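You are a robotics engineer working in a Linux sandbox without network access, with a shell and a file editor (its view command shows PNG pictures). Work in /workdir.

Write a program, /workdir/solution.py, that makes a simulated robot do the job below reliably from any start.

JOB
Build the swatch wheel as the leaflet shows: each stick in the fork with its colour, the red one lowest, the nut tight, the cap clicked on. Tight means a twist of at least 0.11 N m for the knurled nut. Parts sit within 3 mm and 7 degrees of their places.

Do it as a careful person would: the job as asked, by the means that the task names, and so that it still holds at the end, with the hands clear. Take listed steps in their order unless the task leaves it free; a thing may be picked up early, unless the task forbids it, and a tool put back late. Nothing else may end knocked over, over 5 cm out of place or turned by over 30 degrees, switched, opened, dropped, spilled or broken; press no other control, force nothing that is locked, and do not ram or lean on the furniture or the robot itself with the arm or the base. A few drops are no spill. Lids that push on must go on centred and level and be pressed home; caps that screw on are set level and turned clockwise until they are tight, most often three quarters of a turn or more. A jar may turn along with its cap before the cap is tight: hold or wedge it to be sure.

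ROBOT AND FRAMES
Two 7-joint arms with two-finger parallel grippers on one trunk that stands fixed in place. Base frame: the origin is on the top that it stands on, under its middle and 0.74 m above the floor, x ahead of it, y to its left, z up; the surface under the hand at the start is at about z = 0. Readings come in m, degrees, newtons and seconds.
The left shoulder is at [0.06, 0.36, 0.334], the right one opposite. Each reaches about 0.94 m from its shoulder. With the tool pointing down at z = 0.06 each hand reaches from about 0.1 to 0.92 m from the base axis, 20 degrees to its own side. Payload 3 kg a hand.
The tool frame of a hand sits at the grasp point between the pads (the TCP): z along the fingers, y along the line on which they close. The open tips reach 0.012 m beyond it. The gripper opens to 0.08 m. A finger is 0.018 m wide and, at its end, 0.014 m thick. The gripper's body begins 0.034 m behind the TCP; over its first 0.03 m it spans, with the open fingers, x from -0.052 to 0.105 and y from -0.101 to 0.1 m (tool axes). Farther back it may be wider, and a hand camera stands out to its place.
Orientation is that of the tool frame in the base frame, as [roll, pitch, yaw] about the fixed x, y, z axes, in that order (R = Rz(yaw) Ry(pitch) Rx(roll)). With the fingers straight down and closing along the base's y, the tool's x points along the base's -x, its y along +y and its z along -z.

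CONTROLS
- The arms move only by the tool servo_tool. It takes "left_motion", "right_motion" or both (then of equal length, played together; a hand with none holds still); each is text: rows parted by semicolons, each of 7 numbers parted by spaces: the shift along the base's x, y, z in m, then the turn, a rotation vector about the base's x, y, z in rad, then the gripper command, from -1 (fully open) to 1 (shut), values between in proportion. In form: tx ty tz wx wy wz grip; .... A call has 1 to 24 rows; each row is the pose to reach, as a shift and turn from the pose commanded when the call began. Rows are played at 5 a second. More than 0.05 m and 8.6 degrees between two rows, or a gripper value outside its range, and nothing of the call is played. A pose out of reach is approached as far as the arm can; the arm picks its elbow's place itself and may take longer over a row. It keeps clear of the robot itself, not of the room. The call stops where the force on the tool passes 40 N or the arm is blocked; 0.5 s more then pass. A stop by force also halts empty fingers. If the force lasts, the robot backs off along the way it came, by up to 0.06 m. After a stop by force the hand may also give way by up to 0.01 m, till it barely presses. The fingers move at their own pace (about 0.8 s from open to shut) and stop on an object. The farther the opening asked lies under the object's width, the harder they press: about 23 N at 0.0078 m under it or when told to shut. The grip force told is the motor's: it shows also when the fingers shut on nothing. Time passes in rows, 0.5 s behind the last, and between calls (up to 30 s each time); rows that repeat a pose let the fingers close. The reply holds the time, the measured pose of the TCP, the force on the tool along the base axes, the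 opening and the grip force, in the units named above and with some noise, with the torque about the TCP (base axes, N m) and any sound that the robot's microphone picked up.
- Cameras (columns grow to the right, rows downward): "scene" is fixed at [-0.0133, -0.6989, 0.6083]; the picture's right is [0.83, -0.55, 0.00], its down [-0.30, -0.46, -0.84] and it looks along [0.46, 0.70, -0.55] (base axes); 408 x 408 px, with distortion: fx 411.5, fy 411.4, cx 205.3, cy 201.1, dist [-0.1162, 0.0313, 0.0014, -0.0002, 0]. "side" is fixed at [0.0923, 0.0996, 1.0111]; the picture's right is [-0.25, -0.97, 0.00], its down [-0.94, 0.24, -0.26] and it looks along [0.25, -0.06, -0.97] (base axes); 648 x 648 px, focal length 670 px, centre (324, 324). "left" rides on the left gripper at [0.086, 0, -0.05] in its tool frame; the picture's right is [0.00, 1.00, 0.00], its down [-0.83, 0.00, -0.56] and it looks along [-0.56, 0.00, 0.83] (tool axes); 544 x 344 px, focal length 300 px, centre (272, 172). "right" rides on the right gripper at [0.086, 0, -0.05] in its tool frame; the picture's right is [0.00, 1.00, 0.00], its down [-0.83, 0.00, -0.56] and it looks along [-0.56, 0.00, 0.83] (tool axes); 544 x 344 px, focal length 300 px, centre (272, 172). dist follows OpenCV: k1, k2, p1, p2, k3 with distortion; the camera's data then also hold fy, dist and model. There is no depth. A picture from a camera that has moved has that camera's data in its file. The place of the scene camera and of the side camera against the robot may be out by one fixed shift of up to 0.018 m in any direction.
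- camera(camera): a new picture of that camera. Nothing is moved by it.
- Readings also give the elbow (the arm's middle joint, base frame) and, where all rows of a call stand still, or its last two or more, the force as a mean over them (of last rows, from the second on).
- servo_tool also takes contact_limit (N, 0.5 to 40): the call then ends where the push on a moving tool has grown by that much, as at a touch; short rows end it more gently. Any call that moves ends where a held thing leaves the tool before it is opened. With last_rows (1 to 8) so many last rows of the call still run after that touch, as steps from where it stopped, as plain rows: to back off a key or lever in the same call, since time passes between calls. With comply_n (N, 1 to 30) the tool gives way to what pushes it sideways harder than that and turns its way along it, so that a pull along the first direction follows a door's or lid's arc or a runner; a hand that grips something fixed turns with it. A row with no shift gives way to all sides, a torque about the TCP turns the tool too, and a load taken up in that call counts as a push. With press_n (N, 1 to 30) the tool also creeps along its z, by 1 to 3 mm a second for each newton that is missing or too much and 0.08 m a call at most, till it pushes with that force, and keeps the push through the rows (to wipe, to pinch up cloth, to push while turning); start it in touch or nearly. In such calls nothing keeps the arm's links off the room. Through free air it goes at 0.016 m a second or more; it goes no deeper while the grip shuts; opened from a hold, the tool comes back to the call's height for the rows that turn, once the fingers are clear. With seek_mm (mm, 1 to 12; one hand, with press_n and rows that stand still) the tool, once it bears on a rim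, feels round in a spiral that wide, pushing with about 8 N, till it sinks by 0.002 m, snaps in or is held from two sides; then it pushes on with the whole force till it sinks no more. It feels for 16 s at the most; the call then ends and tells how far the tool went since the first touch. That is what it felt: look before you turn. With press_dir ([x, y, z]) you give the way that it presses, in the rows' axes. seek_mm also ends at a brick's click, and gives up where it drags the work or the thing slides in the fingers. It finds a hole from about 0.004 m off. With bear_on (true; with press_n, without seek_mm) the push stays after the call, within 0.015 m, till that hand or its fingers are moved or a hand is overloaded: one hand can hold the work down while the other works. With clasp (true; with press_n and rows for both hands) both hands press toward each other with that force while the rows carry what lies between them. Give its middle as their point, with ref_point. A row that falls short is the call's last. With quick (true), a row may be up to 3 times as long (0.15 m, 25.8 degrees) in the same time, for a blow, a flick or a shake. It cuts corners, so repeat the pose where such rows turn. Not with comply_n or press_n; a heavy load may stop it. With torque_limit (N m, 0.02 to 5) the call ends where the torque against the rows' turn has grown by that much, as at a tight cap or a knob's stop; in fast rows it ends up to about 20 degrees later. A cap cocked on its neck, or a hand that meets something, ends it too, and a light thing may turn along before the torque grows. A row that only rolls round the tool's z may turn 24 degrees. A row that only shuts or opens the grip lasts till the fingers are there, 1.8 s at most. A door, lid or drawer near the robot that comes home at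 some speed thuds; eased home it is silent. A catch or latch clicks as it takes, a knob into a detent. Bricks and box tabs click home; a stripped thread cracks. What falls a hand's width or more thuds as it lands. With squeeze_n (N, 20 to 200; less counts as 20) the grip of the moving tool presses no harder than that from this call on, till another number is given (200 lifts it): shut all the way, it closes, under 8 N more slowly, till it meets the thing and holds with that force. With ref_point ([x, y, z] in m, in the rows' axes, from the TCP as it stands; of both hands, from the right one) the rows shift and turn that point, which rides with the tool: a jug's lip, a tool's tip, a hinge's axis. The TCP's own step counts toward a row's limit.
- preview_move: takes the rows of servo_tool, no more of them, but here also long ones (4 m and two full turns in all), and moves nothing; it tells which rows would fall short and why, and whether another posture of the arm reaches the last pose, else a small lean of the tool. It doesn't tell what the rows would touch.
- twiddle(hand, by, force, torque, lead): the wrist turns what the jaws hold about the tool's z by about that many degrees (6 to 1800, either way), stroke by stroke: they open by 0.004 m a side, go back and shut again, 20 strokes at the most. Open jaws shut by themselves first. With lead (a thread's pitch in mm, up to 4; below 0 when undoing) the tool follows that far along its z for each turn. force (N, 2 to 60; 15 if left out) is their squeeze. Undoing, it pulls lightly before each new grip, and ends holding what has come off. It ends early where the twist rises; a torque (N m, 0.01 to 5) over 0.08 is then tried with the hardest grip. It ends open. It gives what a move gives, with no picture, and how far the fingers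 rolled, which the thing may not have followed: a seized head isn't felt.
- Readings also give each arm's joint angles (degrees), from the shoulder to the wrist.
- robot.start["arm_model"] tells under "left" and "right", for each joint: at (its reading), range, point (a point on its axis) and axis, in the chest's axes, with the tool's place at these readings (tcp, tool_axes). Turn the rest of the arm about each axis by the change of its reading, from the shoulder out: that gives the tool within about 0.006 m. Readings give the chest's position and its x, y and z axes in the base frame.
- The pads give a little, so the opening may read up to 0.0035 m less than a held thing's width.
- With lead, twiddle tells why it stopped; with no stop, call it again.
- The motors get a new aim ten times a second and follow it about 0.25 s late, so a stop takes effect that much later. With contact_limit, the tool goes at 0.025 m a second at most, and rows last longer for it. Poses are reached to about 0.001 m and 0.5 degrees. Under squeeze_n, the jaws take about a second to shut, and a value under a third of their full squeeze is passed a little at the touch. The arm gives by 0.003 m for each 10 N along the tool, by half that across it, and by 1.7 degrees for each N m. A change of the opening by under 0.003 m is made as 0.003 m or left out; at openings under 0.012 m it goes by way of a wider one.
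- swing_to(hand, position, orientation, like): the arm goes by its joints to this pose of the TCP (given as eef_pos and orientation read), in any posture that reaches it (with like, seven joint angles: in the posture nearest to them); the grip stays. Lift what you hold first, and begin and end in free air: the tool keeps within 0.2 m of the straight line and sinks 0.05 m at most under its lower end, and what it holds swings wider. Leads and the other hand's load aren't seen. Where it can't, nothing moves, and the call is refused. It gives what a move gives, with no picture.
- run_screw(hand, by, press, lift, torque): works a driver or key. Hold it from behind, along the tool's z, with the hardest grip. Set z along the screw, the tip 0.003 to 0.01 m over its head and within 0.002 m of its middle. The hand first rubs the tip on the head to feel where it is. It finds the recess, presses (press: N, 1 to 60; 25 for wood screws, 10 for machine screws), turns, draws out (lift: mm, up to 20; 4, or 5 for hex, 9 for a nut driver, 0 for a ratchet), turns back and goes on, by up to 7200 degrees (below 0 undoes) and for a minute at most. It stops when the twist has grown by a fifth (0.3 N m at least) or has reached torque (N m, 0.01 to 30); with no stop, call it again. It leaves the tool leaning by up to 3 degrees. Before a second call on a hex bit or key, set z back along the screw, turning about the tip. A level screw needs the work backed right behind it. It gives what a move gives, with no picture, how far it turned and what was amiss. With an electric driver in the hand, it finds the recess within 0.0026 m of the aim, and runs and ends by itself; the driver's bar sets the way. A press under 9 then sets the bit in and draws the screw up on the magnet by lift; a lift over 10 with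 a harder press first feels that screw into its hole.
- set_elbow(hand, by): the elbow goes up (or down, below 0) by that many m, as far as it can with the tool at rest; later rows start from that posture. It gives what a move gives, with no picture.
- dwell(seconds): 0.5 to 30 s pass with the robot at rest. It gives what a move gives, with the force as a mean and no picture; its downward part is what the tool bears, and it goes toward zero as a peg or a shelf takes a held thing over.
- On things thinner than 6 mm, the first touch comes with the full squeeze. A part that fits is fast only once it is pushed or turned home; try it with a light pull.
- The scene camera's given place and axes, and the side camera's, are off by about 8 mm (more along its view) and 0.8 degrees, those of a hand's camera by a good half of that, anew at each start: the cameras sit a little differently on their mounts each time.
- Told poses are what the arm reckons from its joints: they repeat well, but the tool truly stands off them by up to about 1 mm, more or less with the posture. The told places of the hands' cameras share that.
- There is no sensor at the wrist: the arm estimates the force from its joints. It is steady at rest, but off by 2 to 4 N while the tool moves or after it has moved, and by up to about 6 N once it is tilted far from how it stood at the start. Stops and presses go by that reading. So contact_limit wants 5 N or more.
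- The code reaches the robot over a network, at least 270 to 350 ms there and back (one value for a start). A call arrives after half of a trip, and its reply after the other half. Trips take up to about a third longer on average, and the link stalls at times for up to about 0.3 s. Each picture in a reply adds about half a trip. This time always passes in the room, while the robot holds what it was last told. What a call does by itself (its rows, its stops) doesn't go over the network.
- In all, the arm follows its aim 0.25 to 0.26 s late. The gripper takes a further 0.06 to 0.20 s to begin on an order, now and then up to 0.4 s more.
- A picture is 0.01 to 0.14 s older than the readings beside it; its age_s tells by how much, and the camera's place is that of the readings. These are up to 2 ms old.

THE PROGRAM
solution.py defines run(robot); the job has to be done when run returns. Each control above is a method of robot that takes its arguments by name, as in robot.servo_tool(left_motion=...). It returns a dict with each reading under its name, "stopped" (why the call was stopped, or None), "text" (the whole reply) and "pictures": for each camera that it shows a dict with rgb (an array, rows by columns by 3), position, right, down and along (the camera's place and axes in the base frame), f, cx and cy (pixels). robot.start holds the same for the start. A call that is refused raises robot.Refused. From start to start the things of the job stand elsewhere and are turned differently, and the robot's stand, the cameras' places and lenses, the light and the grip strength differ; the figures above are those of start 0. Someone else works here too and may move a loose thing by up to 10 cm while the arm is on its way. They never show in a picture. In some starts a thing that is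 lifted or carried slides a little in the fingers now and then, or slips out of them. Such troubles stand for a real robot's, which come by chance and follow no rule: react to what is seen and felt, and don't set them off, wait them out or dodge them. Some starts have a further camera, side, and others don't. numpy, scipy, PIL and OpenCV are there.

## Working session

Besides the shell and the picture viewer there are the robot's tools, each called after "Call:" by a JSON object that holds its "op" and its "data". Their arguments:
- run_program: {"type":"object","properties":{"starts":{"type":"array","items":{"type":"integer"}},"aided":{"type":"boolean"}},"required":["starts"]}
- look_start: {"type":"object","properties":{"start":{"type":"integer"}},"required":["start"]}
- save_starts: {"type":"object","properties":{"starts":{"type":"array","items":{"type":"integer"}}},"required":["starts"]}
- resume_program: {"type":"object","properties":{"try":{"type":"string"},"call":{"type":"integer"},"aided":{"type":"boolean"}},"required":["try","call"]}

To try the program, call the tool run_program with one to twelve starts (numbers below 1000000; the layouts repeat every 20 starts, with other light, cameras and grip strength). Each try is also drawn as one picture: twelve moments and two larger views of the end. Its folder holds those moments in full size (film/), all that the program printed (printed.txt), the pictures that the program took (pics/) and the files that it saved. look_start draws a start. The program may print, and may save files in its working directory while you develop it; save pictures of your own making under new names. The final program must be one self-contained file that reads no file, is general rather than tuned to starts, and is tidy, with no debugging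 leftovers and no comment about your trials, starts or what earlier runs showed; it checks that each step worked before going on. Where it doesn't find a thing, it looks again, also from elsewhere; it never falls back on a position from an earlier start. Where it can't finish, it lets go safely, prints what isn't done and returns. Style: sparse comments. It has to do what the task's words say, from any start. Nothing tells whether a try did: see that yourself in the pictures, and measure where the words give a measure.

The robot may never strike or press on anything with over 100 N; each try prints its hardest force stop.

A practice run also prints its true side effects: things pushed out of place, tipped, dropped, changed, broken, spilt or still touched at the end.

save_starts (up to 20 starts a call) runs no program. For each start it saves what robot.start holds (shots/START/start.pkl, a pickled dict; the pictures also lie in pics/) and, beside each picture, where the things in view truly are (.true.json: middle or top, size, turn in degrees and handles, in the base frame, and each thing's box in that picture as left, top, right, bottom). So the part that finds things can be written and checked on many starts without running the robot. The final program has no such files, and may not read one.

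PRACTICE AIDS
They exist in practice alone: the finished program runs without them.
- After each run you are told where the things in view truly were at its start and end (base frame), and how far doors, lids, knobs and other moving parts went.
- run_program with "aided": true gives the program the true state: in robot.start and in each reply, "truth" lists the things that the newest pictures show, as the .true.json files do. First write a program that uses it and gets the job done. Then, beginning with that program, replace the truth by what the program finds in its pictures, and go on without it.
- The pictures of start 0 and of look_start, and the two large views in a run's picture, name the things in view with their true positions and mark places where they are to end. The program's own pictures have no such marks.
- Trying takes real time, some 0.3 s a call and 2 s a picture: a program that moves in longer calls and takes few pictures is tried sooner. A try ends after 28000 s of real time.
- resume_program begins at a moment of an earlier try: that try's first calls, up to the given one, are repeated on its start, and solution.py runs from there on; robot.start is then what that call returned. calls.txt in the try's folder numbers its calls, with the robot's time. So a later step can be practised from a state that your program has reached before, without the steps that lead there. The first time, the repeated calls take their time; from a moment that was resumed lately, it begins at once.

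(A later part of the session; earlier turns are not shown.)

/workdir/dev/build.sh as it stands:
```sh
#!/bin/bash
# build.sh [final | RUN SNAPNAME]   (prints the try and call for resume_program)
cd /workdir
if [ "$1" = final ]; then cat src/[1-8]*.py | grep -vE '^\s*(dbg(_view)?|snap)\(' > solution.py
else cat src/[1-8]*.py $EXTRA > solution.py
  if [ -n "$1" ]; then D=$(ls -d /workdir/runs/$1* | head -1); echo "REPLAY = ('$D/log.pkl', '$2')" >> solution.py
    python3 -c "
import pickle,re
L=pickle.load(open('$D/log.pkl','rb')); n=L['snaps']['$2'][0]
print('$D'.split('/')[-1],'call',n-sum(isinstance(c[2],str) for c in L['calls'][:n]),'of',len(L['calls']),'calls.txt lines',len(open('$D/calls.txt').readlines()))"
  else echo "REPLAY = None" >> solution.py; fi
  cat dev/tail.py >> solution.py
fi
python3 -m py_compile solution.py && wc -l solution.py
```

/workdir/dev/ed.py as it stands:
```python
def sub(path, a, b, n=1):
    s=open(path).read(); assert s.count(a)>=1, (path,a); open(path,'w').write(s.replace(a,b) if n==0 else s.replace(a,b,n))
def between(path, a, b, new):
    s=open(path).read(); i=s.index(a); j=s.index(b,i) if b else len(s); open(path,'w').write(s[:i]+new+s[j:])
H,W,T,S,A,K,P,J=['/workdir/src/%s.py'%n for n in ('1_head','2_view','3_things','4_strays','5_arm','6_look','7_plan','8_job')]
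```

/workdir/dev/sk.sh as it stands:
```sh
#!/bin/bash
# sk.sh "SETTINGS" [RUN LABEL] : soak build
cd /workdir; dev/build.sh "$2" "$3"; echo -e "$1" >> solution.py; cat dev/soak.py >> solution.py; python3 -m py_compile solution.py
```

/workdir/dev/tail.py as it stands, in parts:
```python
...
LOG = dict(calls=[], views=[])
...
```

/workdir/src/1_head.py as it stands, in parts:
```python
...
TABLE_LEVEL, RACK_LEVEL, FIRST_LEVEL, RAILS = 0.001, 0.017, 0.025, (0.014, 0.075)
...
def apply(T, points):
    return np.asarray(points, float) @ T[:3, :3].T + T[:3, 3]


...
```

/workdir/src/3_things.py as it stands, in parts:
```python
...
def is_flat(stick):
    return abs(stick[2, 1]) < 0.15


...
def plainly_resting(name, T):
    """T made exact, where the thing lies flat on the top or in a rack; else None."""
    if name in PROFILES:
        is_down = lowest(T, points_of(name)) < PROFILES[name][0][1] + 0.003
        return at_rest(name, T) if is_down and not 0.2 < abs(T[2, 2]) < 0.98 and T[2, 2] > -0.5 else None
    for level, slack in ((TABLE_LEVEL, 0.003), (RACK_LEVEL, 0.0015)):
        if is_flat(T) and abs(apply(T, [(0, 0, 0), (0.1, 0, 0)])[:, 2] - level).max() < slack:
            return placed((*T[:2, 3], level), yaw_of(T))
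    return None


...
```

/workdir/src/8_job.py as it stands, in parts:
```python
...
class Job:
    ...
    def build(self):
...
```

```bash
cd /workdir; grep -vE "^\[[0-9]+\]   [lr] |view|route" runs/063_start301/dbg.txt | cut -c1-200 | head -70
```

```text
[360] base [369.6  -99.56   0.12] [-0.    0.   -0.06] 0.9226
[360] guess yellow [346.95 -40.39  16.81] 1194.3499
[371] spot yellow [ -1.09 -10.09  24.82] [-0.43  0.89 -0.15] [-0.06  0.13  0.99] 1203.8398 0.8741
[371] colour [0.08 0.08 0.11 0.11 0.07 0.07 0.06 0.06 0.05 0.05 0.06 0.06 0.08 0.08]
[371] search found yellow [370.69 -89.47  24.82] True
[371] TRUTH [r64 k2.5 z15 t171]
[371] REACH yellow left 2.54 lean 12 w 0.0144 0.0244 [97.54  0.04  6.85] False [0. 0. 0.]
[400] guess yellow [330.69  90.67   1.98] 1265.3562
[411] spot yellow [ -16.2  -190.48    1.68] [-1.   -0.01  0.03] [ 0.03 -0.02  1.  ] 1214.5246 0.9378
[411] colour [0.04 0.04 0.05 0.05 1.16 0.29 0.06 0.06 0.13 0.13 0.1  0.1  0.25 0.25]
[411] search found yellow [385.83  90.92   1.68] True
[411] TRUTH [r195 k2.8 z1 t179]
[411] REACH yellow right 1.64 lean 0 w 0.0111 0.0211 [64.01 -0.18  9.  ] False [0. 0. 0.]
[443] guess yellow [329.02  89.88   2.27] 1244.6497
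[452] spot yellow [  95.95 -188.99    1.83] [1.   0.   0.03] [-0.03 -0.01  1.  ] 1255.3947 0.9299
[452] colour [0.07 0.07 0.3  0.3  0.15 0.15 0.04 0.04 0.05 0.05 0.17 0.17 0.04 0.04]
[452] search found yellow [273.68  89.45   1.83] True
[452] TRUTH [r194 k2.8 z1 t179]
[452] REACH yellow right 1.36 lean 0 w 0.0111 0.0211 [54.02  0.12  9.06] False [-0. -0.  0.]
[480] guess yellow [269.85  90.39   2.43] 1220.0659
[489] spot yellow [ 155.44 -189.6     1.9 ] [1.   0.   0.02] [-0.02 -0.01  1.  ] 1240.5177 0.9537
[489] colour [0.06 0.06 0.31 0.31 0.12 0.12 0.05 0.05 0.16 0.16 0.06 0.06 0.03 0.03]
[489] search found yellow [214.19  90.07   1.9 ] True
[489] TRUTH [r214 k2.2 z1 t179]
[489] REACH yellow right 1.37 lean 0 w 0.0111 0.0211 [54.01  0.13  9.09] False [0. 0. 0.]
[514] guess yellow [273.65  51.64   2.49] 1175.5847
[523] spot yellow [ 151.49 -150.72    1.94] [1.   0.01 0.03] [-0.03 -0.04  1.  ] 1202.6552 0.9367
[523] colour [0.37 0.37 0.58 0.47 0.42 0.42 0.35 0.35 0.37 0.37 0.34 0.34]
[523] search found yellow [218.13  51.19   1.94] True
[523] TRUTH [r249 k1.8 z1 t178 err75]
[523] REACH yellow right 1.58 lean 0 w 0.0112 0.0212 [54.01  0.35  8.94] False [ 0.  0. -0.]
[548] guess yellow [210.37  95.12   2.13] 1196.5399
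[557] spot yellow [ 103.93 -194.93    1.96] [-1.   -0.01  0.02] [0.02 0.03 1.  ] 1120.2153 0.9414
[557] colour [0.01 0.01 0.06 0.06 1.14 0.29 0.06 0.06 0.05 0.05 0.1  0.1 ]
[557] search found yellow [265.7   95.39   1.96] True
[557] TRUTH [r252 k1.8 z1 t178]
[557] REACH yellow right 1.54 lean 0 w 0.0111 0.0211 [54.01  0.31  9.01] False [0. 0. 0.]
[585] guess yellow [269.56  90.44   1.72] 1225.9036
[594] spot yellow [ 155.87 -190.01    1.51] [ 1.   -0.    0.02] [-0.02 -0.03  1.  ] 1240.6545 0.9299
[594] colour [0.06 0.06 0.32 0.32 0.12 0.12 0.05 0.05 0.15 0.15 0.05 0.05 0.03 0.03]
[594] search found yellow [213.76  90.48   1.  ] False
[594] TRUTH [r215 k2.3 z1 t179]
[594] PLAN yellow right 1.5 lean 0 [40.  0. 12.] True [ 66.74  13.18   0.   139.44   0.01  27.38  66.94] [ 45.65   0.89   0.   154.52   0.01  24.59 -78.97]
[597] stick yellow [0.28 0.12 0.11] 0.8981 [0.95 0.86 0.27]
[597] lettering 0.003992862 True
[599] stick yellow [-0.02  0.25  0.37] 0.72 [0.67 0.6  0.3 ]
[608] held yellow [-0.3  -0.   -0.19] [-0.02  0.02  0.05] 0.6584 [ 0.63 -0.01 -1.42] [ 0.07 -2.35  0.09] 0.7527 1.5673 
[623] PLAN yellow right 1.64 lean 0 [40.  0. 12.] True [ 66.91  21.27  -4.51 126.17   3.03  32.66 105.14] [ 45.65   0.89   0.   154.52   0.01  24.59 -78.97]
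[629] stick yellow [ 0.36 -0.08 -0.33] 0.9907 [0.98 0.88 0.27]
[629] lettering 0.30353728 True
[631] stick yellow [ 0.26 -0.07  0.06] 0.8333 [1.25 1.14 0.43]
[639] held yellow [-0.3   0.16 -0.01] [-0.   -0.05 -0.1 ] 0.9355 [-0.61  0.16  0.44] [-0.02 -0.17 -0.11] 0.9677 0.8122 
[639] base [369.56 -99.99  -0.17] [ 0.    0.   -0.01] 0.8639
[641] held yellow [-0.02  0.02  0.06] [-0.01 -0.01 -0.03] 0.9384 [-0.21  0.    0.3 ] [-0.09  0.26  0.02] 0.9535 0.1152 
[642] hover [ 0.14 -0.18 82.14]
[644] tipped [ 1. -1.] 0.8753 0.311
[648] base [ 369.82 -100.11   -0.13] [ 0.    0.   -0.01] 0.875
[648] seated [0. 0. 0.] 0.9438 0.9438
[648] ==== STEP end
[650] >> The swatch wheel is built.
```

```bash
cd /workdir/dev; python3 - <<'E'
from ed import *
sub(T,"""    for level, slack in ((TABLE_LEVEL, 0.003), (RACK_LEVEL, 0.0015)):
        if is_flat(T) and abs(apply(T, [(0, 0, 0), (0.1, 0, 0)])[:, 2] - level).max() < slack:
""","""    for level, slack in ((TABLE_LEVEL, (0.003, 0.0055)), (RACK_LEVEL, 0.0015)):  # face down, it rests on its thick tip
        if is_flat(T) and (abs(apply(T, [(0, 0, 0), (0.1, 0, 0)])[:, 2] - level) < slack).all():
""")
E
cd ..
dev/sk.sh "MOST=6"
```

```text
2421 solution.py
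```

Call:
{"op": "run_program", "data": {"starts": [300,301,302,303,304,305,306,307,308,309,310,311], "aided": true}}

```text
start 300: the program ran to its end; ended at 2416 s after 1126 calls; force stops 0; side effects: none; picture: runs/064_start300/film.png
truly, at the start (base frame, m): hub collar middle [0.475, 0.249, 0.006], turned -8.0 degrees; red display stick middle [0.335, 0.25, 0.018], turned 20.0 degrees; orange display stick middle [0.39, -0.196, 0.018], turned -2.0 degrees; yellow display stick middle [0.301, 0.34, 0.018], turned 20.0 degrees; green display stick middle [0.357, 0.19, 0.018], turned 20.0 degrees; teal display stick middle [0.387, -0.26, 0.018], turned -2.0 degrees; blue display stick middle [0.324, 0.28, 0.018], turned 20.0 degrees; purple display stick middle [0.392, -0.164, 0.018], turned -2.0 degrees; pink display stick middle [0.385, -0.324, 0.018], turned -2.0 degrees; white display stick middle [0.346, 0.22, 0.018], turned 20.0 degrees; beige display stick middle [0.389, -0.228, 0.018], turned -2.0 degrees; brown display stick middle [0.313, 0.31, 0.018], turned 20.0 degrees; grey display stick middle [0.368, 0.16, 0.018], turned 20.0 degrees; black display stick middle [0.386, -0.292, 0.018], turned -2.0 degrees; hub washer middle [0.139, 0.234, 0.004], turned 62.0 degrees; knurled nut middle [0.35, -0.38, 0.006], turned -147.0 degrees
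truly, at the end (base frame, m): hub collar middle [0.319, 0.0, 0.018], turned 16.0 degrees; red display stick middle [0.263, 0.0, 0.026], turned 180.0 degrees; orange display stick middle [0.27, 0.026, 0.028], turned 152.0 degrees; yellow display stick middle [0.288, 0.046, 0.03], turned 125.0 degrees; green display stick middle [0.313, 0.055, 0.032], turned 97.0 degrees; teal display stick middle [0.338, 0.052, 0.034], turned 69.0 degrees; blue display stick middle [0.361, 0.037, 0.037], turned 42.0 degrees; purple display stick middle [0.373, 0.014, 0.039], turned 14.0 degrees; pink display stick middle [0.373, -0.013, 0.041], turned -14.0 degrees; white display stick middle [0.36, -0.036, 0.043], turned -41.0 degrees; beige display stick middle [0.338, -0.052, 0.045], turned -69.0 degrees; brown display stick middle [0.313, -0.055, 0.047], turned -97.0 degrees; grey display stick middle [0.287, -0.045, 0.049], turned -124.0 degrees; black display stick middle [0.27, -0.026, 0.051], turned -152.0 degrees; hub washer middle [0.319, 0.0, 0.053], turned -172.0 degrees; knurled nut middle [0.319, 0.0, 0.065], turned 177.0 degrees
D1 collar [r52 k5.5 z21 t90] F [r169 k2.2 z9 t90] OK
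D2 collar [r164 k2.1 z6 t180] OK
D3 collar [r22 k11.4 z18 t180] F [r206 k1.7 z6 t180] OK
D4 red [r67 k0.9 z29 t139] F [r205 k1.7 z1 t178] T OK
D5 orange [r60 k9.3 z18 t100 err3] F OK
D6 yellow [r47 k2.3 z29 t62] F OK
The swatch wheel is built.
calls 1126 views 237 cpu 214

start 301: the program ran to its end; ended at 2509 s after 1184 calls; force stops 0; side effects: none; picture: runs/064_start301/film.png
truly, at the start (base frame, m): hub collar middle [0.236, -0.119, 0.006], turned 27.0 degrees; red display stick middle [0.463, 0.165, 0.018], turned 22.0 degrees; orange display stick middle [0.343, -0.275, 0.018], turned 18.0 degrees; yellow display stick middle [0.427, 0.254, 0.018], turned 22.0 degrees; green display stick middle [0.487, 0.106, 0.018], turned 22.0 degrees; teal display stick middle [0.363, -0.336, 0.018], turned 18.0 degrees; blue display stick middle [0.451, 0.195, 0.018], turned 22.0 degrees; purple display stick middle [0.333, -0.245, 0.018], turned 18.0 degrees; pink display stick middle [0.383, -0.397, 0.018], turned 18.0 degrees; white display stick middle [0.475, 0.135, 0.018], turned 22.0 degrees; beige display stick middle [0.353, -0.306, 0.018], turned 18.0 degrees; brown display stick middle [0.439, 0.224, 0.018], turned 22.0 degrees; grey display stick middle [0.499, 0.076, 0.018], turned 22.0 degrees; black display stick middle [0.373, -0.366, 0.018], turned 18.0 degrees; hub washer middle [0.176, -0.021, 0.004], turned -4.0 degrees; knurled nut middle [0.222, -0.423, 0.006], turned -29.0 degrees
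truly, at the end (base frame, m): hub collar middle [0.369, -0.1, 0.018], turned 23.0 degrees; red display stick middle [0.313, -0.1, 0.026], turned 180.0 degrees; orange display stick middle [0.319, -0.074, 0.028], turned 152.0 degrees; yellow display stick middle [0.338, -0.054, 0.03], turned 124.0 degrees; green display stick middle [0.362, -0.045, 0.032], turned 97.0 degrees; teal display stick middle [0.388, -0.048, 0.034], turned 69.0 degrees; blue display stick middle [0.411, -0.062, 0.037], turned 42.0 degrees; purple display stick middle [0.423, -0.086, 0.039], turned 14.0 degrees; pink display stick middle [0.423, -0.113, 0.041], turned -14.0 degrees; white display stick middle [0.411, -0.136, 0.043], turned -41.0 degrees; beige display stick middle [0.389, -0.152, 0.045], turned -69.0 degrees; brown display stick middle [0.362, -0.155, 0.047], turned -97.0 degrees; grey display stick middle [0.338, -0.146, 0.049], turned -124.0 degrees; black display stick middle [0.32, -0.125, 0.051], turned -152.0 degrees; hub washer middle [0.369, -0.099, 0.053], turned -144.0 degrees; knurled nut middle [0.369, -0.1, 0.065], turned -94.0 degrees
D1 red [r71 k0.1 z28 t40] F D F OK
D2 red [r97 k12.8 z20 t29] F OK
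D3 red [r50 k0.6 z18 t164] F [r194 k2.8 z1 t178] T OK
D4 orange [r60 k10.9 z52 t30] F OK
D5 yellow [r81 k3.3 z12 t180] F [r193 k2.8 z1 t178] T OK
D6 green [r64 k3.0 z35 t31] F OK
The swatch wheel is built.
calls 1184 views 251 cpu 233

start 302: the program ran to its end; ended at 2681 s after 1239 calls; force stops 0; side effects: none; picture: runs/064_start302/film.png
truly, at the start (base frame, m): hub collar middle [0.174, 0.031, 0.006], turned -66.0 degrees; red display stick middle [0.465, 0.118, 0.018], turned 12.0 degrees; orange display stick middle [0.333, -0.348, 0.018], turned 5.0 degrees; yellow display stick middle [0.444, 0.211, 0.018], turned 12.0 degrees; green display stick middle [0.479, 0.055, 0.018], turned 12.0 degrees; teal display stick middle [0.338, -0.412, 0.018], turned 5.0 degrees; blue display stick middle [0.458, 0.149, 0.018], turned 12.0 degrees; purple display stick middle [0.331, -0.316, 0.018], turned 5.0 degrees; pink display stick middle [0.343, -0.475, 0.018], turned 5.0 degrees; white display stick middle [0.472, 0.087, 0.018], turned 12.0 degrees; beige display stick middle [0.336, -0.38, 0.018], turned 5.0 degrees; brown display stick middle [0.451, 0.18, 0.018], turned 12.0 degrees; grey display stick middle [0.486, 0.024, 0.018], turned 12.0 degrees; black display stick middle [0.341, -0.443, 0.018], turned 5.0 degrees; hub washer middle [0.194, -0.154, 0.004], turned -155.0 degrees; knurled nut middle [0.266, -0.012, 0.006], turned -91.0 degrees
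truly, at the end (base frame, m): hub collar middle [0.32, -0.15, 0.018], turned 134.0 degrees; red display stick middle [0.264, -0.149, 0.026], turned 180.0 degrees; orange display stick middle [0.27, -0.123, 0.028], turned 153.0 degrees; yellow display stick middle [0.288, -0.104, 0.03], turned 125.0 degrees; green display stick middle [0.313, -0.094, 0.032], turned 97.0 degrees; teal display stick middle [0.34, -0.098, 0.034], turned 69.0 degrees; blue display stick middle [0.361, -0.113, 0.036], turned 41.0 degrees; purple display stick middle [0.374, -0.136, 0.039], turned 14.0 degrees; pink display stick middle [0.374, -0.163, 0.041], turned -14.0 degrees; white display stick middle [0.362, -0.186, 0.043], turned -42.0 degrees; beige display stick middle [0.34, -0.201, 0.045], turned -69.0 degrees; brown display stick middle [0.312, -0.205, 0.047], turned -97.0 degrees; grey display stick middle [0.288, -0.195, 0.049], turned -125.0 degrees; black display stick middle [0.271, -0.175, 0.051], turned -152.0 degrees; hub washer middle [0.32, -0.149, 0.053], turned -163.0 degrees; knurled nut middle [0.32, -0.149, 0.065], turned -112.0 degrees
D1 yellow [r138 k3.9 z2 t0] F OK
D2 yellow [r140 k3.2 z4 t1 err3] F OK
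D3 yellow [r84 k3.3 z12 t180] F [r490 k4.4 z1 t178] T OK
D4 green [r118 k3.5 z22 t15] F OK
D5 teal [r32 k5.5 z31 t32] F OK
D6 blue [r144 k4.4 z26 t7] F OK
The swatch wheel is built.
calls 1239 views 263 cpu 246

start 303: the program ran to its end; ended at 1004 s after 418 calls; force stops 0; side effects: none; picture: runs/064_start303/film.png
truly, at the start (base frame, m): hub collar middle [0.25, -0.134, 0.006], turned -179.0 degrees; red display stick middle [0.271, 0.242, 0.018], turned 20.0 degrees; orange display stick middle [0.399, -0.235, 0.018], turned -13.0 degrees; yellow display stick middle [0.238, 0.332, 0.018], turned 20.0 degrees; green display stick middle [0.293, 0.182, 0.018], turned 20.0 degrees; teal display stick middle [0.384, -0.298, 0.018], turned -13.0 degrees; blue display stick middle [0.26, 0.272, 0.018], turned 20.0 degrees; purple display stick middle [0.406, -0.204, 0.018], turned -13.0 degrees; pink display stick middle [0.369, -0.36, 0.018], turned -13.0 degrees; white display stick middle [0.282, 0.212, 0.018], turned 20.0 degrees; beige display stick middle [0.391, -0.267, 0.018], turned -13.0 degrees; brown display stick middle [0.249, 0.302, 0.018], turned 20.0 degrees; grey display stick middle [0.304, 0.152, 0.018], turned 20.0 degrees; black display stick middle [0.376, -0.329, 0.018], turned -13.0 degrees; hub washer middle [0.511, 0.346, 0.004], turned 82.0 degrees; knurled nut middle [0.332, -0.489, 0.006], turned 78.0 degrees
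truly, at the end (base frame, m): hub collar middle [0.37, -0.05, 0.018], turned -178.0 degrees; red display stick middle [0.315, -0.049, 0.026], turned 180.0 degrees; orange display stick middle [0.321, -0.024, 0.028], turned 152.0 degrees; yellow display stick middle [0.338, -0.004, 0.031], turned 125.0 degrees; green display stick middle [0.363, 0.005, 0.033], turned 97.0 degrees; teal display stick middle [0.413, -0.042, 0.019], turned 61.0 degrees; blue display stick middle [0.26, 0.272, 0.018], turned 20.0 degrees; purple display stick middle [0.406, -0.204, 0.018], turned -13.0 degrees; pink display stick middle [0.369, -0.36, 0.018], turned -13.0 degrees; white display stick middle [0.282, 0.212, 0.018], turned 20.0 degrees; beige display stick middle [0.391, -0.267, 0.018], turned -13.0 degrees; brown display stick middle [0.249, 0.302, 0.018], turned 20.0 degrees; grey display stick middle [0.304, 0.152, 0.018], turned 20.0 degrees; black display stick middle [0.376, -0.329, 0.018], turned -13.0 degrees; hub washer middle [0.511, 0.346, 0.004], turned 82.0 degrees; knurled nut middle [0.479, -0.421, 0.006], turned 66.0 degrees
D1 teal [r44 k6.1 z19 t55] unreach [r44 k6.1 z19 t55] unreach [r44 k6.1 z19 t55] unreach [r44 k6.1 z19 t55] unreach [r44 k6.1 z19 t55] unreach [r44 k6.1 z19 t55] unreach FAIL
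Not done: fit the teal stick, fit the blue stick, fit the purple stick, fit the pink stick, fit the white stick, fit the beige stick, fit the brown stick, fit the grey stick, fit the black stick, fit the washer, fit the nut, tighten the nut, fit the cap, click the cap on.
calls 418 views 104 cpu 227

start 304: the program ran to its end; ended at 2619 s after 1232 calls; force stops 0; side effects: none; picture: runs/064_start304/film.png
truly, at the start (base frame, m): hub collar middle [0.193, -0.135, 0.006], turned 107.0 degrees; red display stick middle [0.314, 0.179, 0.018], turned -16.0 degrees; orange display stick middle [0.284, -0.282, 0.018], turned 33.0 degrees; yellow display stick middle [0.341, 0.271, 0.018], turned -16.0 degrees; green display stick middle [0.296, 0.117, 0.018], turned -16.0 degrees; teal display stick middle [0.319, -0.336, 0.018], turned 33.0 degrees; blue display stick middle [0.323, 0.209, 0.018], turned -16.0 degrees; purple display stick middle [0.267, -0.256, 0.018], turned 33.0 degrees; pink display stick middle [0.354, -0.39, 0.018], turned 33.0 degrees; white display stick middle [0.305, 0.148, 0.018], turned -16.0 degrees; beige display stick middle [0.302, -0.309, 0.018], turned 33.0 degrees; brown display stick middle [0.332, 0.24, 0.018], turned -16.0 degrees; grey display stick middle [0.287, 0.086, 0.018], turned -16.0 degrees; black display stick middle [0.336, -0.363, 0.018], turned 33.0 degrees; hub washer middle [0.114, -0.025, 0.004], turned -163.0 degrees; knurled nut middle [0.452, -0.068, 0.006], turned 48.0 degrees
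truly, at the end (base frame, m): hub collar middle [0.319, -0.048, 0.018], turned 86.0 degrees; red display stick middle [0.264, -0.049, 0.026], turned -180.0 degrees; orange display stick middle [0.27, -0.022, 0.028], turned 152.0 degrees; yellow display stick middle [0.288, -0.002, 0.03], turned 125.0 degrees; green display stick middle [0.313, 0.007, 0.032], turned 97.0 degrees; teal display stick middle [0.339, 0.003, 0.034], turned 70.0 degrees; blue display stick middle [0.361, -0.012, 0.036], turned 41.0 degrees; purple display stick middle [0.374, -0.035, 0.039], turned 14.0 degrees; pink display stick middle [0.373, -0.062, 0.041], turned -14.0 degrees; white display stick middle [0.362, -0.086, 0.043], turned -42.0 degrees; beige display stick middle [0.339, -0.101, 0.045], turned -69.0 degrees; brown display stick middle [0.313, -0.103, 0.047], turned -97.0 degrees; grey display stick middle [0.288, -0.094, 0.049], turned -125.0 degrees; black display stick middle [0.271, -0.074, 0.051], turned -152.0 degrees; hub washer middle [0.319, -0.048, 0.053], turned 102.0 degrees; knurled nut middle [0.32, -0.048, 0.065], turned 48.0 degrees
D1 purple [r55 k5.9 z38 t149] F [r385 k4.1 z1 t178] moved [r336 k4.3 z1 t178] T OK
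D2 purple [r107 k4.7 z22 t19] F D F OK
D3 purple [r153 k2.6 z21 t13] F OK
D4 pink [r115 k8.1 z9 t16] F OK
D5 white [r57 k5.9 z42 t23] F OK
D6 beige [r126 k9.5 z2 t0] F OK
The swatch wheel is built.
calls 1232 views 258 cpu 218

start 305: the program ran to its end; ended at 2780 s after 1369 calls; force stops 2, the hardest at 40 N; side effects: none; picture: runs/064_start305/film.png
truly, at the start (base frame, m): hub collar middle [0.46, -0.089, 0.006], turned 56.0 degrees; red display stick middle [0.334, 0.181, 0.018], turned 24.0 degrees; orange display stick middle [0.245, -0.308, 0.018], turned -4.0 degrees; yellow display stick middle [0.295, 0.268, 0.018], turned 24.0 degrees; green display stick middle [0.359, 0.122, 0.018], turned 24.0 degrees; teal display stick middle [0.24, -0.372, 0.018], turned -4.0 degrees; blue display stick middle [0.321, 0.21, 0.018], turned 24.0 degrees; purple display stick middle [0.247, -0.277, 0.018], turned -4.0 degrees; pink display stick middle [0.236, -0.436, 0.018], turned -4.0 degrees; white display stick middle [0.347, 0.151, 0.018], turned 24.0 degrees; beige display stick middle [0.242, -0.34, 0.018], turned -4.0 degrees; brown display stick middle [0.308, 0.239, 0.018], turned 24.0 degrees; grey display stick middle [0.372, 0.093, 0.018], turned 24.0 degrees; black display stick middle [0.238, -0.404, 0.018], turned -4.0 degrees; hub washer middle [0.165, 0.086, 0.004], turned -136.0 degrees; knurled nut middle [0.392, -0.279, 0.006], turned -94.0 degrees
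truly, at the end (base frame, m): hub collar middle [0.322, -0.1, 0.018], turned 56.0 degrees; red display stick middle [0.266, -0.1, 0.026], turned -179.0 degrees; orange display stick middle [0.272, -0.074, 0.028], turned 152.0 degrees; yellow display stick middle [0.29, -0.055, 0.03], turned 125.0 degrees; green display stick middle [0.314, -0.045, 0.032], turned 97.0 degrees; teal display stick middle [0.341, -0.048, 0.034], turned 69.0 degrees; blue display stick middle [0.363, -0.064, 0.036], turned 42.0 degrees; purple display stick middle [0.375, -0.087, 0.039], turned 14.0 degrees; pink display stick middle [0.375, -0.113, 0.041], turned -13.0 degrees; white display stick middle [0.362, -0.137, 0.043], turned -42.0 degrees; beige display stick middle [0.341, -0.152, 0.045], turned -69.0 degrees; brown display stick middle [0.315, -0.155, 0.047], turned -97.0 degrees; grey display stick middle [0.29, -0.146, 0.049], turned -125.0 degrees; black display stick middle [0.272, -0.126, 0.051], turned -152.0 degrees; hub washer middle [0.321, -0.1, 0.053], turned -136.0 degrees; knurled nut middle [0.321, -0.1, 0.065], turned -83.0 degrees
D1 white [r37 k7.3 z43 t146 err3] F [r206 k2.4 z1 t179] T left [r218 k4.7 z4 t166] F [r375 k4.1 z1 t178] T OK
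D2 white [r135 k8.4 z2 t0] F OK
D3 white [r128 k1.1 z2 t0] F left OK
D4 beige [r59 k9.5 z22 t39] F [r276 k9.0 z1 t178] T OK
D5 brown [r159 k4.4 z6 t3] F OK
D6 grey [r45 k4.0 z41 t2] F left F left [r126 k2.8 z8 t174] F [r314 k2.3 z1 t179] T OK
The swatch wheel is built.
calls 1369 views 298 cpu 244

start 306: the program ran to its end; ended at 3374 s after 1697 calls; force stops 0; side effects: none; picture: runs/064_start306/film.png
truly, at the start (base frame, m): hub collar middle [0.249, 0.167, 0.006], turned -23.0 degrees; red display stick middle [0.379, 0.124, 0.018], turned -3.0 degrees; orange display stick middle [0.434, -0.328, 0.018], turned -7.0 degrees; yellow display stick middle [0.384, 0.22, 0.018], turned -3.0 degrees; green display stick middle [0.375, 0.06, 0.018], turned -3.0 degrees; teal display stick middle [0.426, -0.392, 0.018], turned -7.0 degrees; blue display stick middle [0.381, 0.156, 0.018], turned -3.0 degrees; purple display stick middle [0.438, -0.297, 0.018], turned -7.0 degrees; pink display stick middle [0.418, -0.455, 0.018], turned -7.0 degrees; white display stick middle [0.377, 0.092, 0.018], turned -3.0 degrees; beige display stick middle [0.43, -0.36, 0.018], turned -7.0 degrees; brown display stick middle [0.382, 0.188, 0.018], turned -3.0 degrees; grey display stick middle [0.373, 0.028, 0.018], turned -3.0 degrees; black display stick middle [0.422, -0.424, 0.018], turned -7.0 degrees; hub washer middle [0.482, 0.081, 0.004], turned 11.0 degrees; knurled nut middle [0.51, -0.184, 0.006], turned 100.0 degrees
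truly, at the end (base frame, m): hub collar middle [0.367, -0.15, 0.018], turned -23.0 degrees; red display stick middle [0.312, -0.15, 0.026], turned 180.0 degrees; orange display stick middle [0.319, -0.124, 0.028], turned 153.0 degrees; yellow display stick middle [0.336, -0.104, 0.03], turned 125.0 degrees; green display stick middle [0.361, -0.095, 0.032], turned 97.0 degrees; teal display stick middle [0.387, -0.098, 0.034], turned 70.0 degrees; blue display stick middle [0.409, -0.113, 0.036], turned 42.0 degrees; purple display stick middle [0.421, -0.136, 0.039], turned 14.0 degrees; pink display stick middle [0.421, -0.163, 0.041], turned -13.0 degrees; white display stick middle [0.41, -0.187, 0.043], turned -41.0 degrees; beige display stick middle [0.388, -0.202, 0.045], turned -69.0 degrees; brown display stick middle [0.362, -0.205, 0.047], turned -97.0 degrees; grey display stick middle [0.337, -0.195, 0.049], turned -125.0 degrees; black display stick middle [0.319, -0.176, 0.051], turned -152.0 degrees; hub washer middle [0.368, -0.15, 0.053], turned 56.0 degrees; knurled nut middle [0.368, -0.15, 0.065], turned -167.0 degrees
D1 brown [r22 k6.1 z43 t8] F OK
D2 brown [r35 k0.5 z30 t9] F OK
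D3 brown [r70 k10.8 z29 t96] F [r249 k2.1 z1 t178] the brown stick cannot be laid ready [r274 k2.2 z1 t179] the brown stick cannot be laid ready [r273 k2.2 z1 t178] T OK
D4 grey [r19 k0.8 z30 t164] F [r190 k13.0 z1 t178 err4] F [r191 k0.0 z1 t179] T OK
D5 black [r121 k9.4 z18 t7] F touch [r121 k9.4 z18 t8] F OK
D6 black [r74 k12.3 z23 t120] F OK
D7 black [r78 k12.8 z24 t149] F [r190 k13.0 z1 t178] F [r191 k0.0 z1 t178] T OK
The swatch wheel is built.
calls 1697 views 333 cpu 307

start 307: the program ran to its end; ended at 3109 s after 1491 calls; force stops 1, the hardest at 40 N; side effects: none; picture: runs/064_start307/film.png
truly, at the start (base frame, m): hub collar middle [0.169, 0.027, 0.006], turned 69.0 degrees; red display stick middle [0.326, 0.165, 0.018], turned -16.0 degrees; orange display stick middle [0.338, -0.36, 0.018], turned 4.0 degrees; yellow display stick middle [0.353, 0.257, 0.018], turned -16.0 degrees; green display stick middle [0.308, 0.103, 0.018], turned -16.0 degrees; teal display stick middle [0.342, -0.424, 0.018], turned 4.0 degrees; blue display stick middle [0.335, 0.196, 0.018], turned -16.0 degrees; purple display stick middle [0.336, -0.328, 0.018], turned 4.0 degrees; pink display stick middle [0.347, -0.488, 0.018], turned 4.0 degrees; white display stick middle [0.317, 0.134, 0.018], turned -16.0 degrees; beige display stick middle [0.34, -0.392, 0.018], turned 4.0 degrees; brown display stick middle [0.344, 0.226, 0.018], turned -16.0 degrees; grey display stick middle [0.299, 0.073, 0.018], turned -16.0 degrees; black display stick middle [0.344, -0.456, 0.018], turned 4.0 degrees; hub washer middle [0.112, -0.038, 0.004], turned 21.0 degrees; knurled nut middle [0.137, -0.214, 0.006], turned -65.0 degrees
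truly, at the end (base frame, m): hub collar middle [0.319, -0.14, 0.018], turned -92.0 degrees; red display stick middle [0.263, -0.137, 0.026], turned 178.0 degrees; orange display stick middle [0.27, -0.112, 0.028], turned 151.0 degrees; yellow display stick middle [0.289, -0.092, 0.03], turned 123.0 degrees; green display stick middle [0.314, -0.084, 0.032], turned 94.0 degrees; teal display stick middle [0.34, -0.088, 0.034], turned 68.0 degrees; blue display stick middle [0.362, -0.104, 0.037], turned 38.0 degrees; purple display stick middle [0.373, -0.129, 0.039], turned 11.0 degrees; pink display stick middle [0.371, -0.155, 0.041], turned -16.0 degrees; white display stick middle [0.358, -0.178, 0.043], turned -44.0 degrees; beige display stick middle [0.336, -0.192, 0.045], turned -72.0 degrees; brown display stick middle [0.309, -0.194, 0.047], turned -99.0 degrees; grey display stick middle [0.285, -0.183, 0.049], turned -127.0 degrees; black display stick middle [0.268, -0.163, 0.051], turned -155.0 degrees; hub washer middle [0.319, -0.139, 0.053], turned 171.0 degrees; knurled nut middle [0.318, -0.139, 0.065], turned 173.0 degrees
D1 black [r90 k2.5 z12 t176] F [r170 k2.2 z1 t178] T OK
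D2 black [r18 k1.0 z30 t162] F [r221 k4.2 z1 t178] T OK
D3 black [r22 k12.7 z32 t45] F the black stick cannot be laid ready the black stick cannot be laid ready OK
D4 washer [r32 k0.7 z32 t0] F [r183 k4.0 z4 t0] OK
D5 washer [r34 k4.0 z39 t6] F [r184 k4.0 z4 t0] OK
D6 washer [r117 k4.1 z4 t0] F [r183 k4.0 z4 t0] OK
The swatch wheel is built.
calls 1491 views 307 cpu 333

start 308: the program ran to its end; ended at 3241 s after 1482 calls; force stops 0; side effects: none; picture: runs/064_start308/film.png
truly, at the start (base frame, m): hub collar middle [0.171, 0.263, 0.006], turned -121.0 degrees; red display stick middle [0.336, 0.183, 0.018], turned 14.0 degrees; orange display stick middle [0.442, -0.264, 0.018], turned 29.0 degrees; yellow display stick middle [0.313, 0.276, 0.018], turned 14.0 degrees; green display stick middle [0.351, 0.121, 0.018], turned 14.0 degrees; teal display stick middle [0.473, -0.32, 0.018], turned 29.0 degrees; blue display stick middle [0.329, 0.214, 0.018], turned 14.0 degrees; purple display stick middle [0.426, -0.236, 0.018], turned 29.0 degrees; pink display stick middle [0.504, -0.376, 0.018], turned 29.0 degrees; white display stick middle [0.344, 0.152, 0.018], turned 14.0 degrees; beige display stick middle [0.457, -0.292, 0.018], turned 29.0 degrees; brown display stick middle [0.321, 0.245, 0.018], turned 14.0 degrees; grey display stick middle [0.359, 0.09, 0.018], turned 14.0 degrees; black display stick middle [0.488, -0.348, 0.018], turned 29.0 degrees; hub washer middle [0.455, 0.395, 0.004], turned -67.0 degrees; knurled nut middle [0.12, -0.241, 0.006], turned 142.0 degrees
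truly, at the end (base frame, m): hub collar middle [0.37, -0.049, 0.018], turned 22.0 degrees; red display stick middle [0.314, -0.05, 0.026], turned 180.0 degrees; orange display stick middle [0.321, -0.024, 0.028], turned 152.0 degrees; yellow display stick middle [0.339, -0.004, 0.031], turned 125.0 degrees; green display stick middle [0.364, 0.005, 0.033], turned 97.0 degrees; teal display stick middle [0.39, 0.002, 0.035], turned 69.0 degrees; blue display stick middle [0.412, -0.013, 0.037], turned 41.0 degrees; purple display stick middle [0.424, -0.037, 0.039], turned 14.0 degrees; pink display stick middle [0.424, -0.063, 0.041], turned -13.0 degrees; white display stick middle [0.412, -0.086, 0.043], turned -41.0 degrees; beige display stick middle [0.389, -0.101, 0.045], turned -70.0 degrees; brown display stick middle [0.364, -0.105, 0.047], turned -97.0 degrees; grey display stick middle [0.339, -0.096, 0.049], turned -125.0 degrees; black display stick middle [0.33, -0.079, 0.041], turned -146.0 degrees; hub washer middle [0.455, 0.395, 0.004], turned -67.0 degrees; knurled nut middle [0.181, -0.03, 0.006], turned 82.0 degrees
D1 grey [r114 k3.1 z10 t170] F [r211 k1.5 z1 t178] T OK
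D2 grey [r45 k11.2 z47 t22] F OK
D3 grey [r40 k11.8 z23 t166] F [r213 k1.5 z1 t178] T OK
D4 black [r129 k9.3 z11 t175] F [r256 k8.2 z1 t179] T OK
D5 black [r48 k11.7 z41 t90] unseen [r49 k11.7 z41 t90] unseen [r49 k11.7 z41 t90] unseen [r48 k11.7 z41 t90] unseen [r49 k11.7 z41 t90] unseen [r48 k11.7 z41 t90] unseen FAIL
Not done: fit the black stick, fit the washer, fit the nut, tighten the nut, fit the cap, click the cap on.
calls 1482 views 323 cpu 540

start 309: the program ran to its end; ended at 1587 s after 756 calls; force stops 0; side effects: none; picture: runs/064_start309/film.png
truly, at the start (base frame, m): hub collar middle [0.274, 0.086, 0.006], turned 69.0 degrees; red display stick middle [0.415, 0.181, 0.018], turned 13.0 degrees; orange display stick middle [0.301, -0.264, 0.018], turned -1.0 degrees; yellow display stick middle [0.394, 0.275, 0.018], turned 13.0 degrees; green display stick middle [0.43, 0.119, 0.018], turned 13.0 degrees; teal display stick middle [0.299, -0.328, 0.018], turned -1.0 degrees; blue display stick middle [0.408, 0.212, 0.018], turned 13.0 degrees; purple display stick middle [0.301, -0.232, 0.018], turned -1.0 degrees; pink display stick middle [0.298, -0.392, 0.018], turned -1.0 degrees; white display stick middle [0.422, 0.15, 0.018], turned 13.0 degrees; beige display stick middle [0.3, -0.296, 0.018], turned -1.0 degrees; brown display stick middle [0.401, 0.243, 0.018], turned 13.0 degrees; grey display stick middle [0.437, 0.087, 0.018], turned 13.0 degrees; black display stick middle [0.299, -0.36, 0.018], turned -1.0 degrees; hub washer middle [0.292, 0.195, 0.004], turned -16.0 degrees; knurled nut middle [0.48, -0.269, 0.006], turned 149.0 degrees
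truly, at the end (base frame, m): hub collar middle [0.321, -0.1, 0.018], turned 69.0 degrees; red display stick middle [0.264, -0.1, 0.026], turned 180.0 degrees; orange display stick middle [0.271, -0.074, 0.028], turned 153.0 degrees; yellow display stick middle [0.288, -0.054, 0.031], turned 125.0 degrees; green display stick middle [0.314, -0.045, 0.033], turned 97.0 degrees; teal display stick middle [0.34, -0.048, 0.035], turned 69.0 degrees; blue display stick middle [0.362, -0.063, 0.037], turned 43.0 degrees; purple display stick middle [0.374, -0.087, 0.039], turned 14.0 degrees; pink display stick middle [0.375, -0.113, 0.041], turned -14.0 degrees; white display stick middle [0.362, -0.137, 0.043], turned -41.0 degrees; beige display stick middle [0.34, -0.152, 0.045], turned -68.0 degrees; brown display stick middle [0.314, -0.155, 0.047], turned -97.0 degrees; grey display stick middle [0.289, -0.146, 0.049], turned -125.0 degrees; black display stick middle [0.271, -0.125, 0.051], turned -153.0 degrees; hub washer middle [0.281, -0.196, 0.004], turned 110.0 degrees; knurled nut middle [0.48, -0.269, 0.006], turned 149.0 degrees
D1 washer [r112 k10.5 z8 t159] D touch [r109 k10.5 z7 t163] D touch [r106 k10.5 z7 t165] D touch [r103 k10.6 z4 t180] unreach [r104 k10.6 z4 t180] unreach [r103 k10.6 z4 t180] unreach FAIL
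Not done: fit the washer, fit the nut, tighten the nut, fit the cap, click the cap on.
calls 756 views 169 cpu 424

start 310: the program ran to its end; ended at 2281 s after 1143 calls; force stops 0; side effects: none; picture: runs/064_start310/film.png
truly, at the start (base frame, m): hub collar middle [0.241, 0.186, 0.006], turned 142.0 degrees; red display stick middle [0.354, 0.212, 0.018], turned -14.0 degrees; orange display stick middle [0.296, -0.264, 0.018], turned 30.0 degrees; yellow display stick middle [0.377, 0.305, 0.018], turned -14.0 degrees; green display stick middle [0.339, 0.15, 0.018], turned -14.0 degrees; teal display stick middle [0.328, -0.32, 0.018], turned 30.0 degrees; blue display stick middle [0.362, 0.243, 0.018], turned -14.0 degrees; purple display stick middle [0.28, -0.237, 0.018], turned 30.0 degrees; pink display stick middle [0.36, -0.375, 0.018], turned 30.0 degrees; white display stick middle [0.347, 0.181, 0.018], turned -14.0 degrees; beige display stick middle [0.312, -0.292, 0.018], turned 30.0 degrees; brown display stick middle [0.37, 0.274, 0.018], turned -14.0 degrees; grey display stick middle [0.332, 0.119, 0.018], turned -14.0 degrees; black display stick middle [0.344, -0.348, 0.018], turned 30.0 degrees; hub washer middle [0.235, 0.011, 0.004], turned 159.0 degrees; knurled nut middle [0.494, -0.105, 0.006], turned 2.0 degrees
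truly, at the end (base frame, m): hub collar middle [0.37, -0.047, 0.018], turned 39.0 degrees; red display stick middle [0.314, -0.046, 0.026], turned 180.0 degrees; orange display stick middle [0.32, -0.021, 0.028], turned 152.0 degrees; yellow display stick middle [0.338, -0.001, 0.03], turned 125.0 degrees; green display stick middle [0.362, 0.008, 0.032], turned 97.0 degrees; teal display stick middle [0.389, 0.005, 0.034], turned 69.0 degrees; blue display stick middle [0.411, -0.01, 0.036], turned 42.0 degrees; purple display stick middle [0.423, -0.033, 0.039], turned 14.0 degrees; pink display stick middle [0.424, -0.06, 0.041], turned -14.0 degrees; white display stick middle [0.411, -0.083, 0.043], turned -41.0 degrees; beige display stick middle [0.389, -0.099, 0.045], turned -70.0 degrees; brown display stick middle [0.362, -0.101, 0.047], turned -97.0 degrees; grey display stick middle [0.338, -0.092, 0.049], turned -125.0 degrees; black display stick middle [0.321, -0.072, 0.051], turned -152.0 degrees; hub washer middle [0.37, -0.046, 0.053], turned 160.0 degrees; knurled nut middle [0.369, -0.047, 0.065], turned -96.0 degrees
Setback: the right arm cannot swing there: it found no way there; nothing moved
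D1 nut [r184 k7.3 z6 t0] OK
D2 nut [r195 k6.7 z8 t25 err6] [r194 k6.7 z8 t25] D [r162 k5.9 z6 t0] OK
D3 nut [r162 k5.9 z6 t0 err90] F [r203 k4.4 z6 t180] T OK
Setback left
Setback the left arm cannot swing there: it found no way t
Setback the left arm cannot swing there: it found no way t
Setback the left arm cannot swing there: it found no way t
Setback the left arm cannot swing there: it found no way t
Setback the left arm cannot swing there: it found no way t
Setback the left arm cannot swing there: it found no way t
Not done: fit the cap, click the cap on.
calls 1143 views 242 cpu 193

start 311: the program ran to its end; ended at 1851 s after 958 calls; force stops 0; side effects: none; picture: runs/064_start311/film.png
truly, at the start (base frame, m): hub collar middle [0.292, 0.125, 0.006], turned 82.0 degrees; red display stick middle [0.451, 0.225, 0.018], turned -24.0 degrees; orange display stick middle [0.357, -0.288, 0.018], turned 8.0 degrees; yellow display stick middle [0.49, 0.313, 0.018], turned -24.0 degrees; green display stick middle [0.425, 0.167, 0.018], turned -24.0 degrees; teal display stick middle [0.365, -0.352, 0.018], turned 8.0 degrees; blue display stick middle [0.464, 0.254, 0.018], turned -24.0 degrees; purple display stick middle [0.352, -0.257, 0.018], turned 8.0 degrees; pink display stick middle [0.374, -0.415, 0.018], turned 8.0 degrees; white display stick middle [0.438, 0.196, 0.018], turned -24.0 degrees; beige display stick middle [0.361, -0.32, 0.018], turned 8.0 degrees; brown display stick middle [0.477, 0.283, 0.018], turned -24.0 degrees; grey display stick middle [0.412, 0.137, 0.018], turned -24.0 degrees; black display stick middle [0.369, -0.384, 0.018], turned 8.0 degrees; hub washer middle [0.108, 0.091, 0.004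], turned 2.0 degrees; knurled nut middle [0.121, -0.155, 0.006], turned 16.0 degrees
truly, at the end (base frame, m): hub collar middle [0.37, -0.048, 0.018], turned 80.0 degrees; red display stick middle [0.314, -0.049, 0.026], turned -180.0 degrees; orange display stick middle [0.32, -0.023, 0.028], turned 152.0 degrees; yellow display stick middle [0.337, -0.003, 0.03], turned 125.0 degrees; green display stick middle [0.363, 0.007, 0.032], turned 97.0 degrees; teal display stick middle [0.389, 0.003, 0.034], turned 69.0 degrees; blue display stick middle [0.411, -0.011, 0.037], turned 42.0 degrees; purple display stick middle [0.424, -0.036, 0.039], turned 14.0 degrees; pink display stick middle [0.423, -0.062, 0.041], turned -14.0 degrees; white display stick middle [0.41, -0.086, 0.043], turned -42.0 degrees; beige display stick middle [0.39, -0.1, 0.045], turned -69.0 degrees; brown display stick middle [0.362, -0.103, 0.047], turned -97.0 degrees; grey display stick middle [0.338, -0.095, 0.049], turned -124.0 degrees; black display stick middle [0.32, -0.074, 0.051], turned -153.0 degrees; hub washer middle [0.369, -0.049, 0.053], turned 2.0 degrees; knurled nut middle [0.369, -0.049, 0.065], turned 166.0 degrees
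Setback the right arm cannot swing there: it found no way 
D1 cap [?] slip [?] OK
D2 cap [?] F [?] OK
D3 cap [?] OK
The swatch wheel is built.
calls 958 views 220 cpu 140
```

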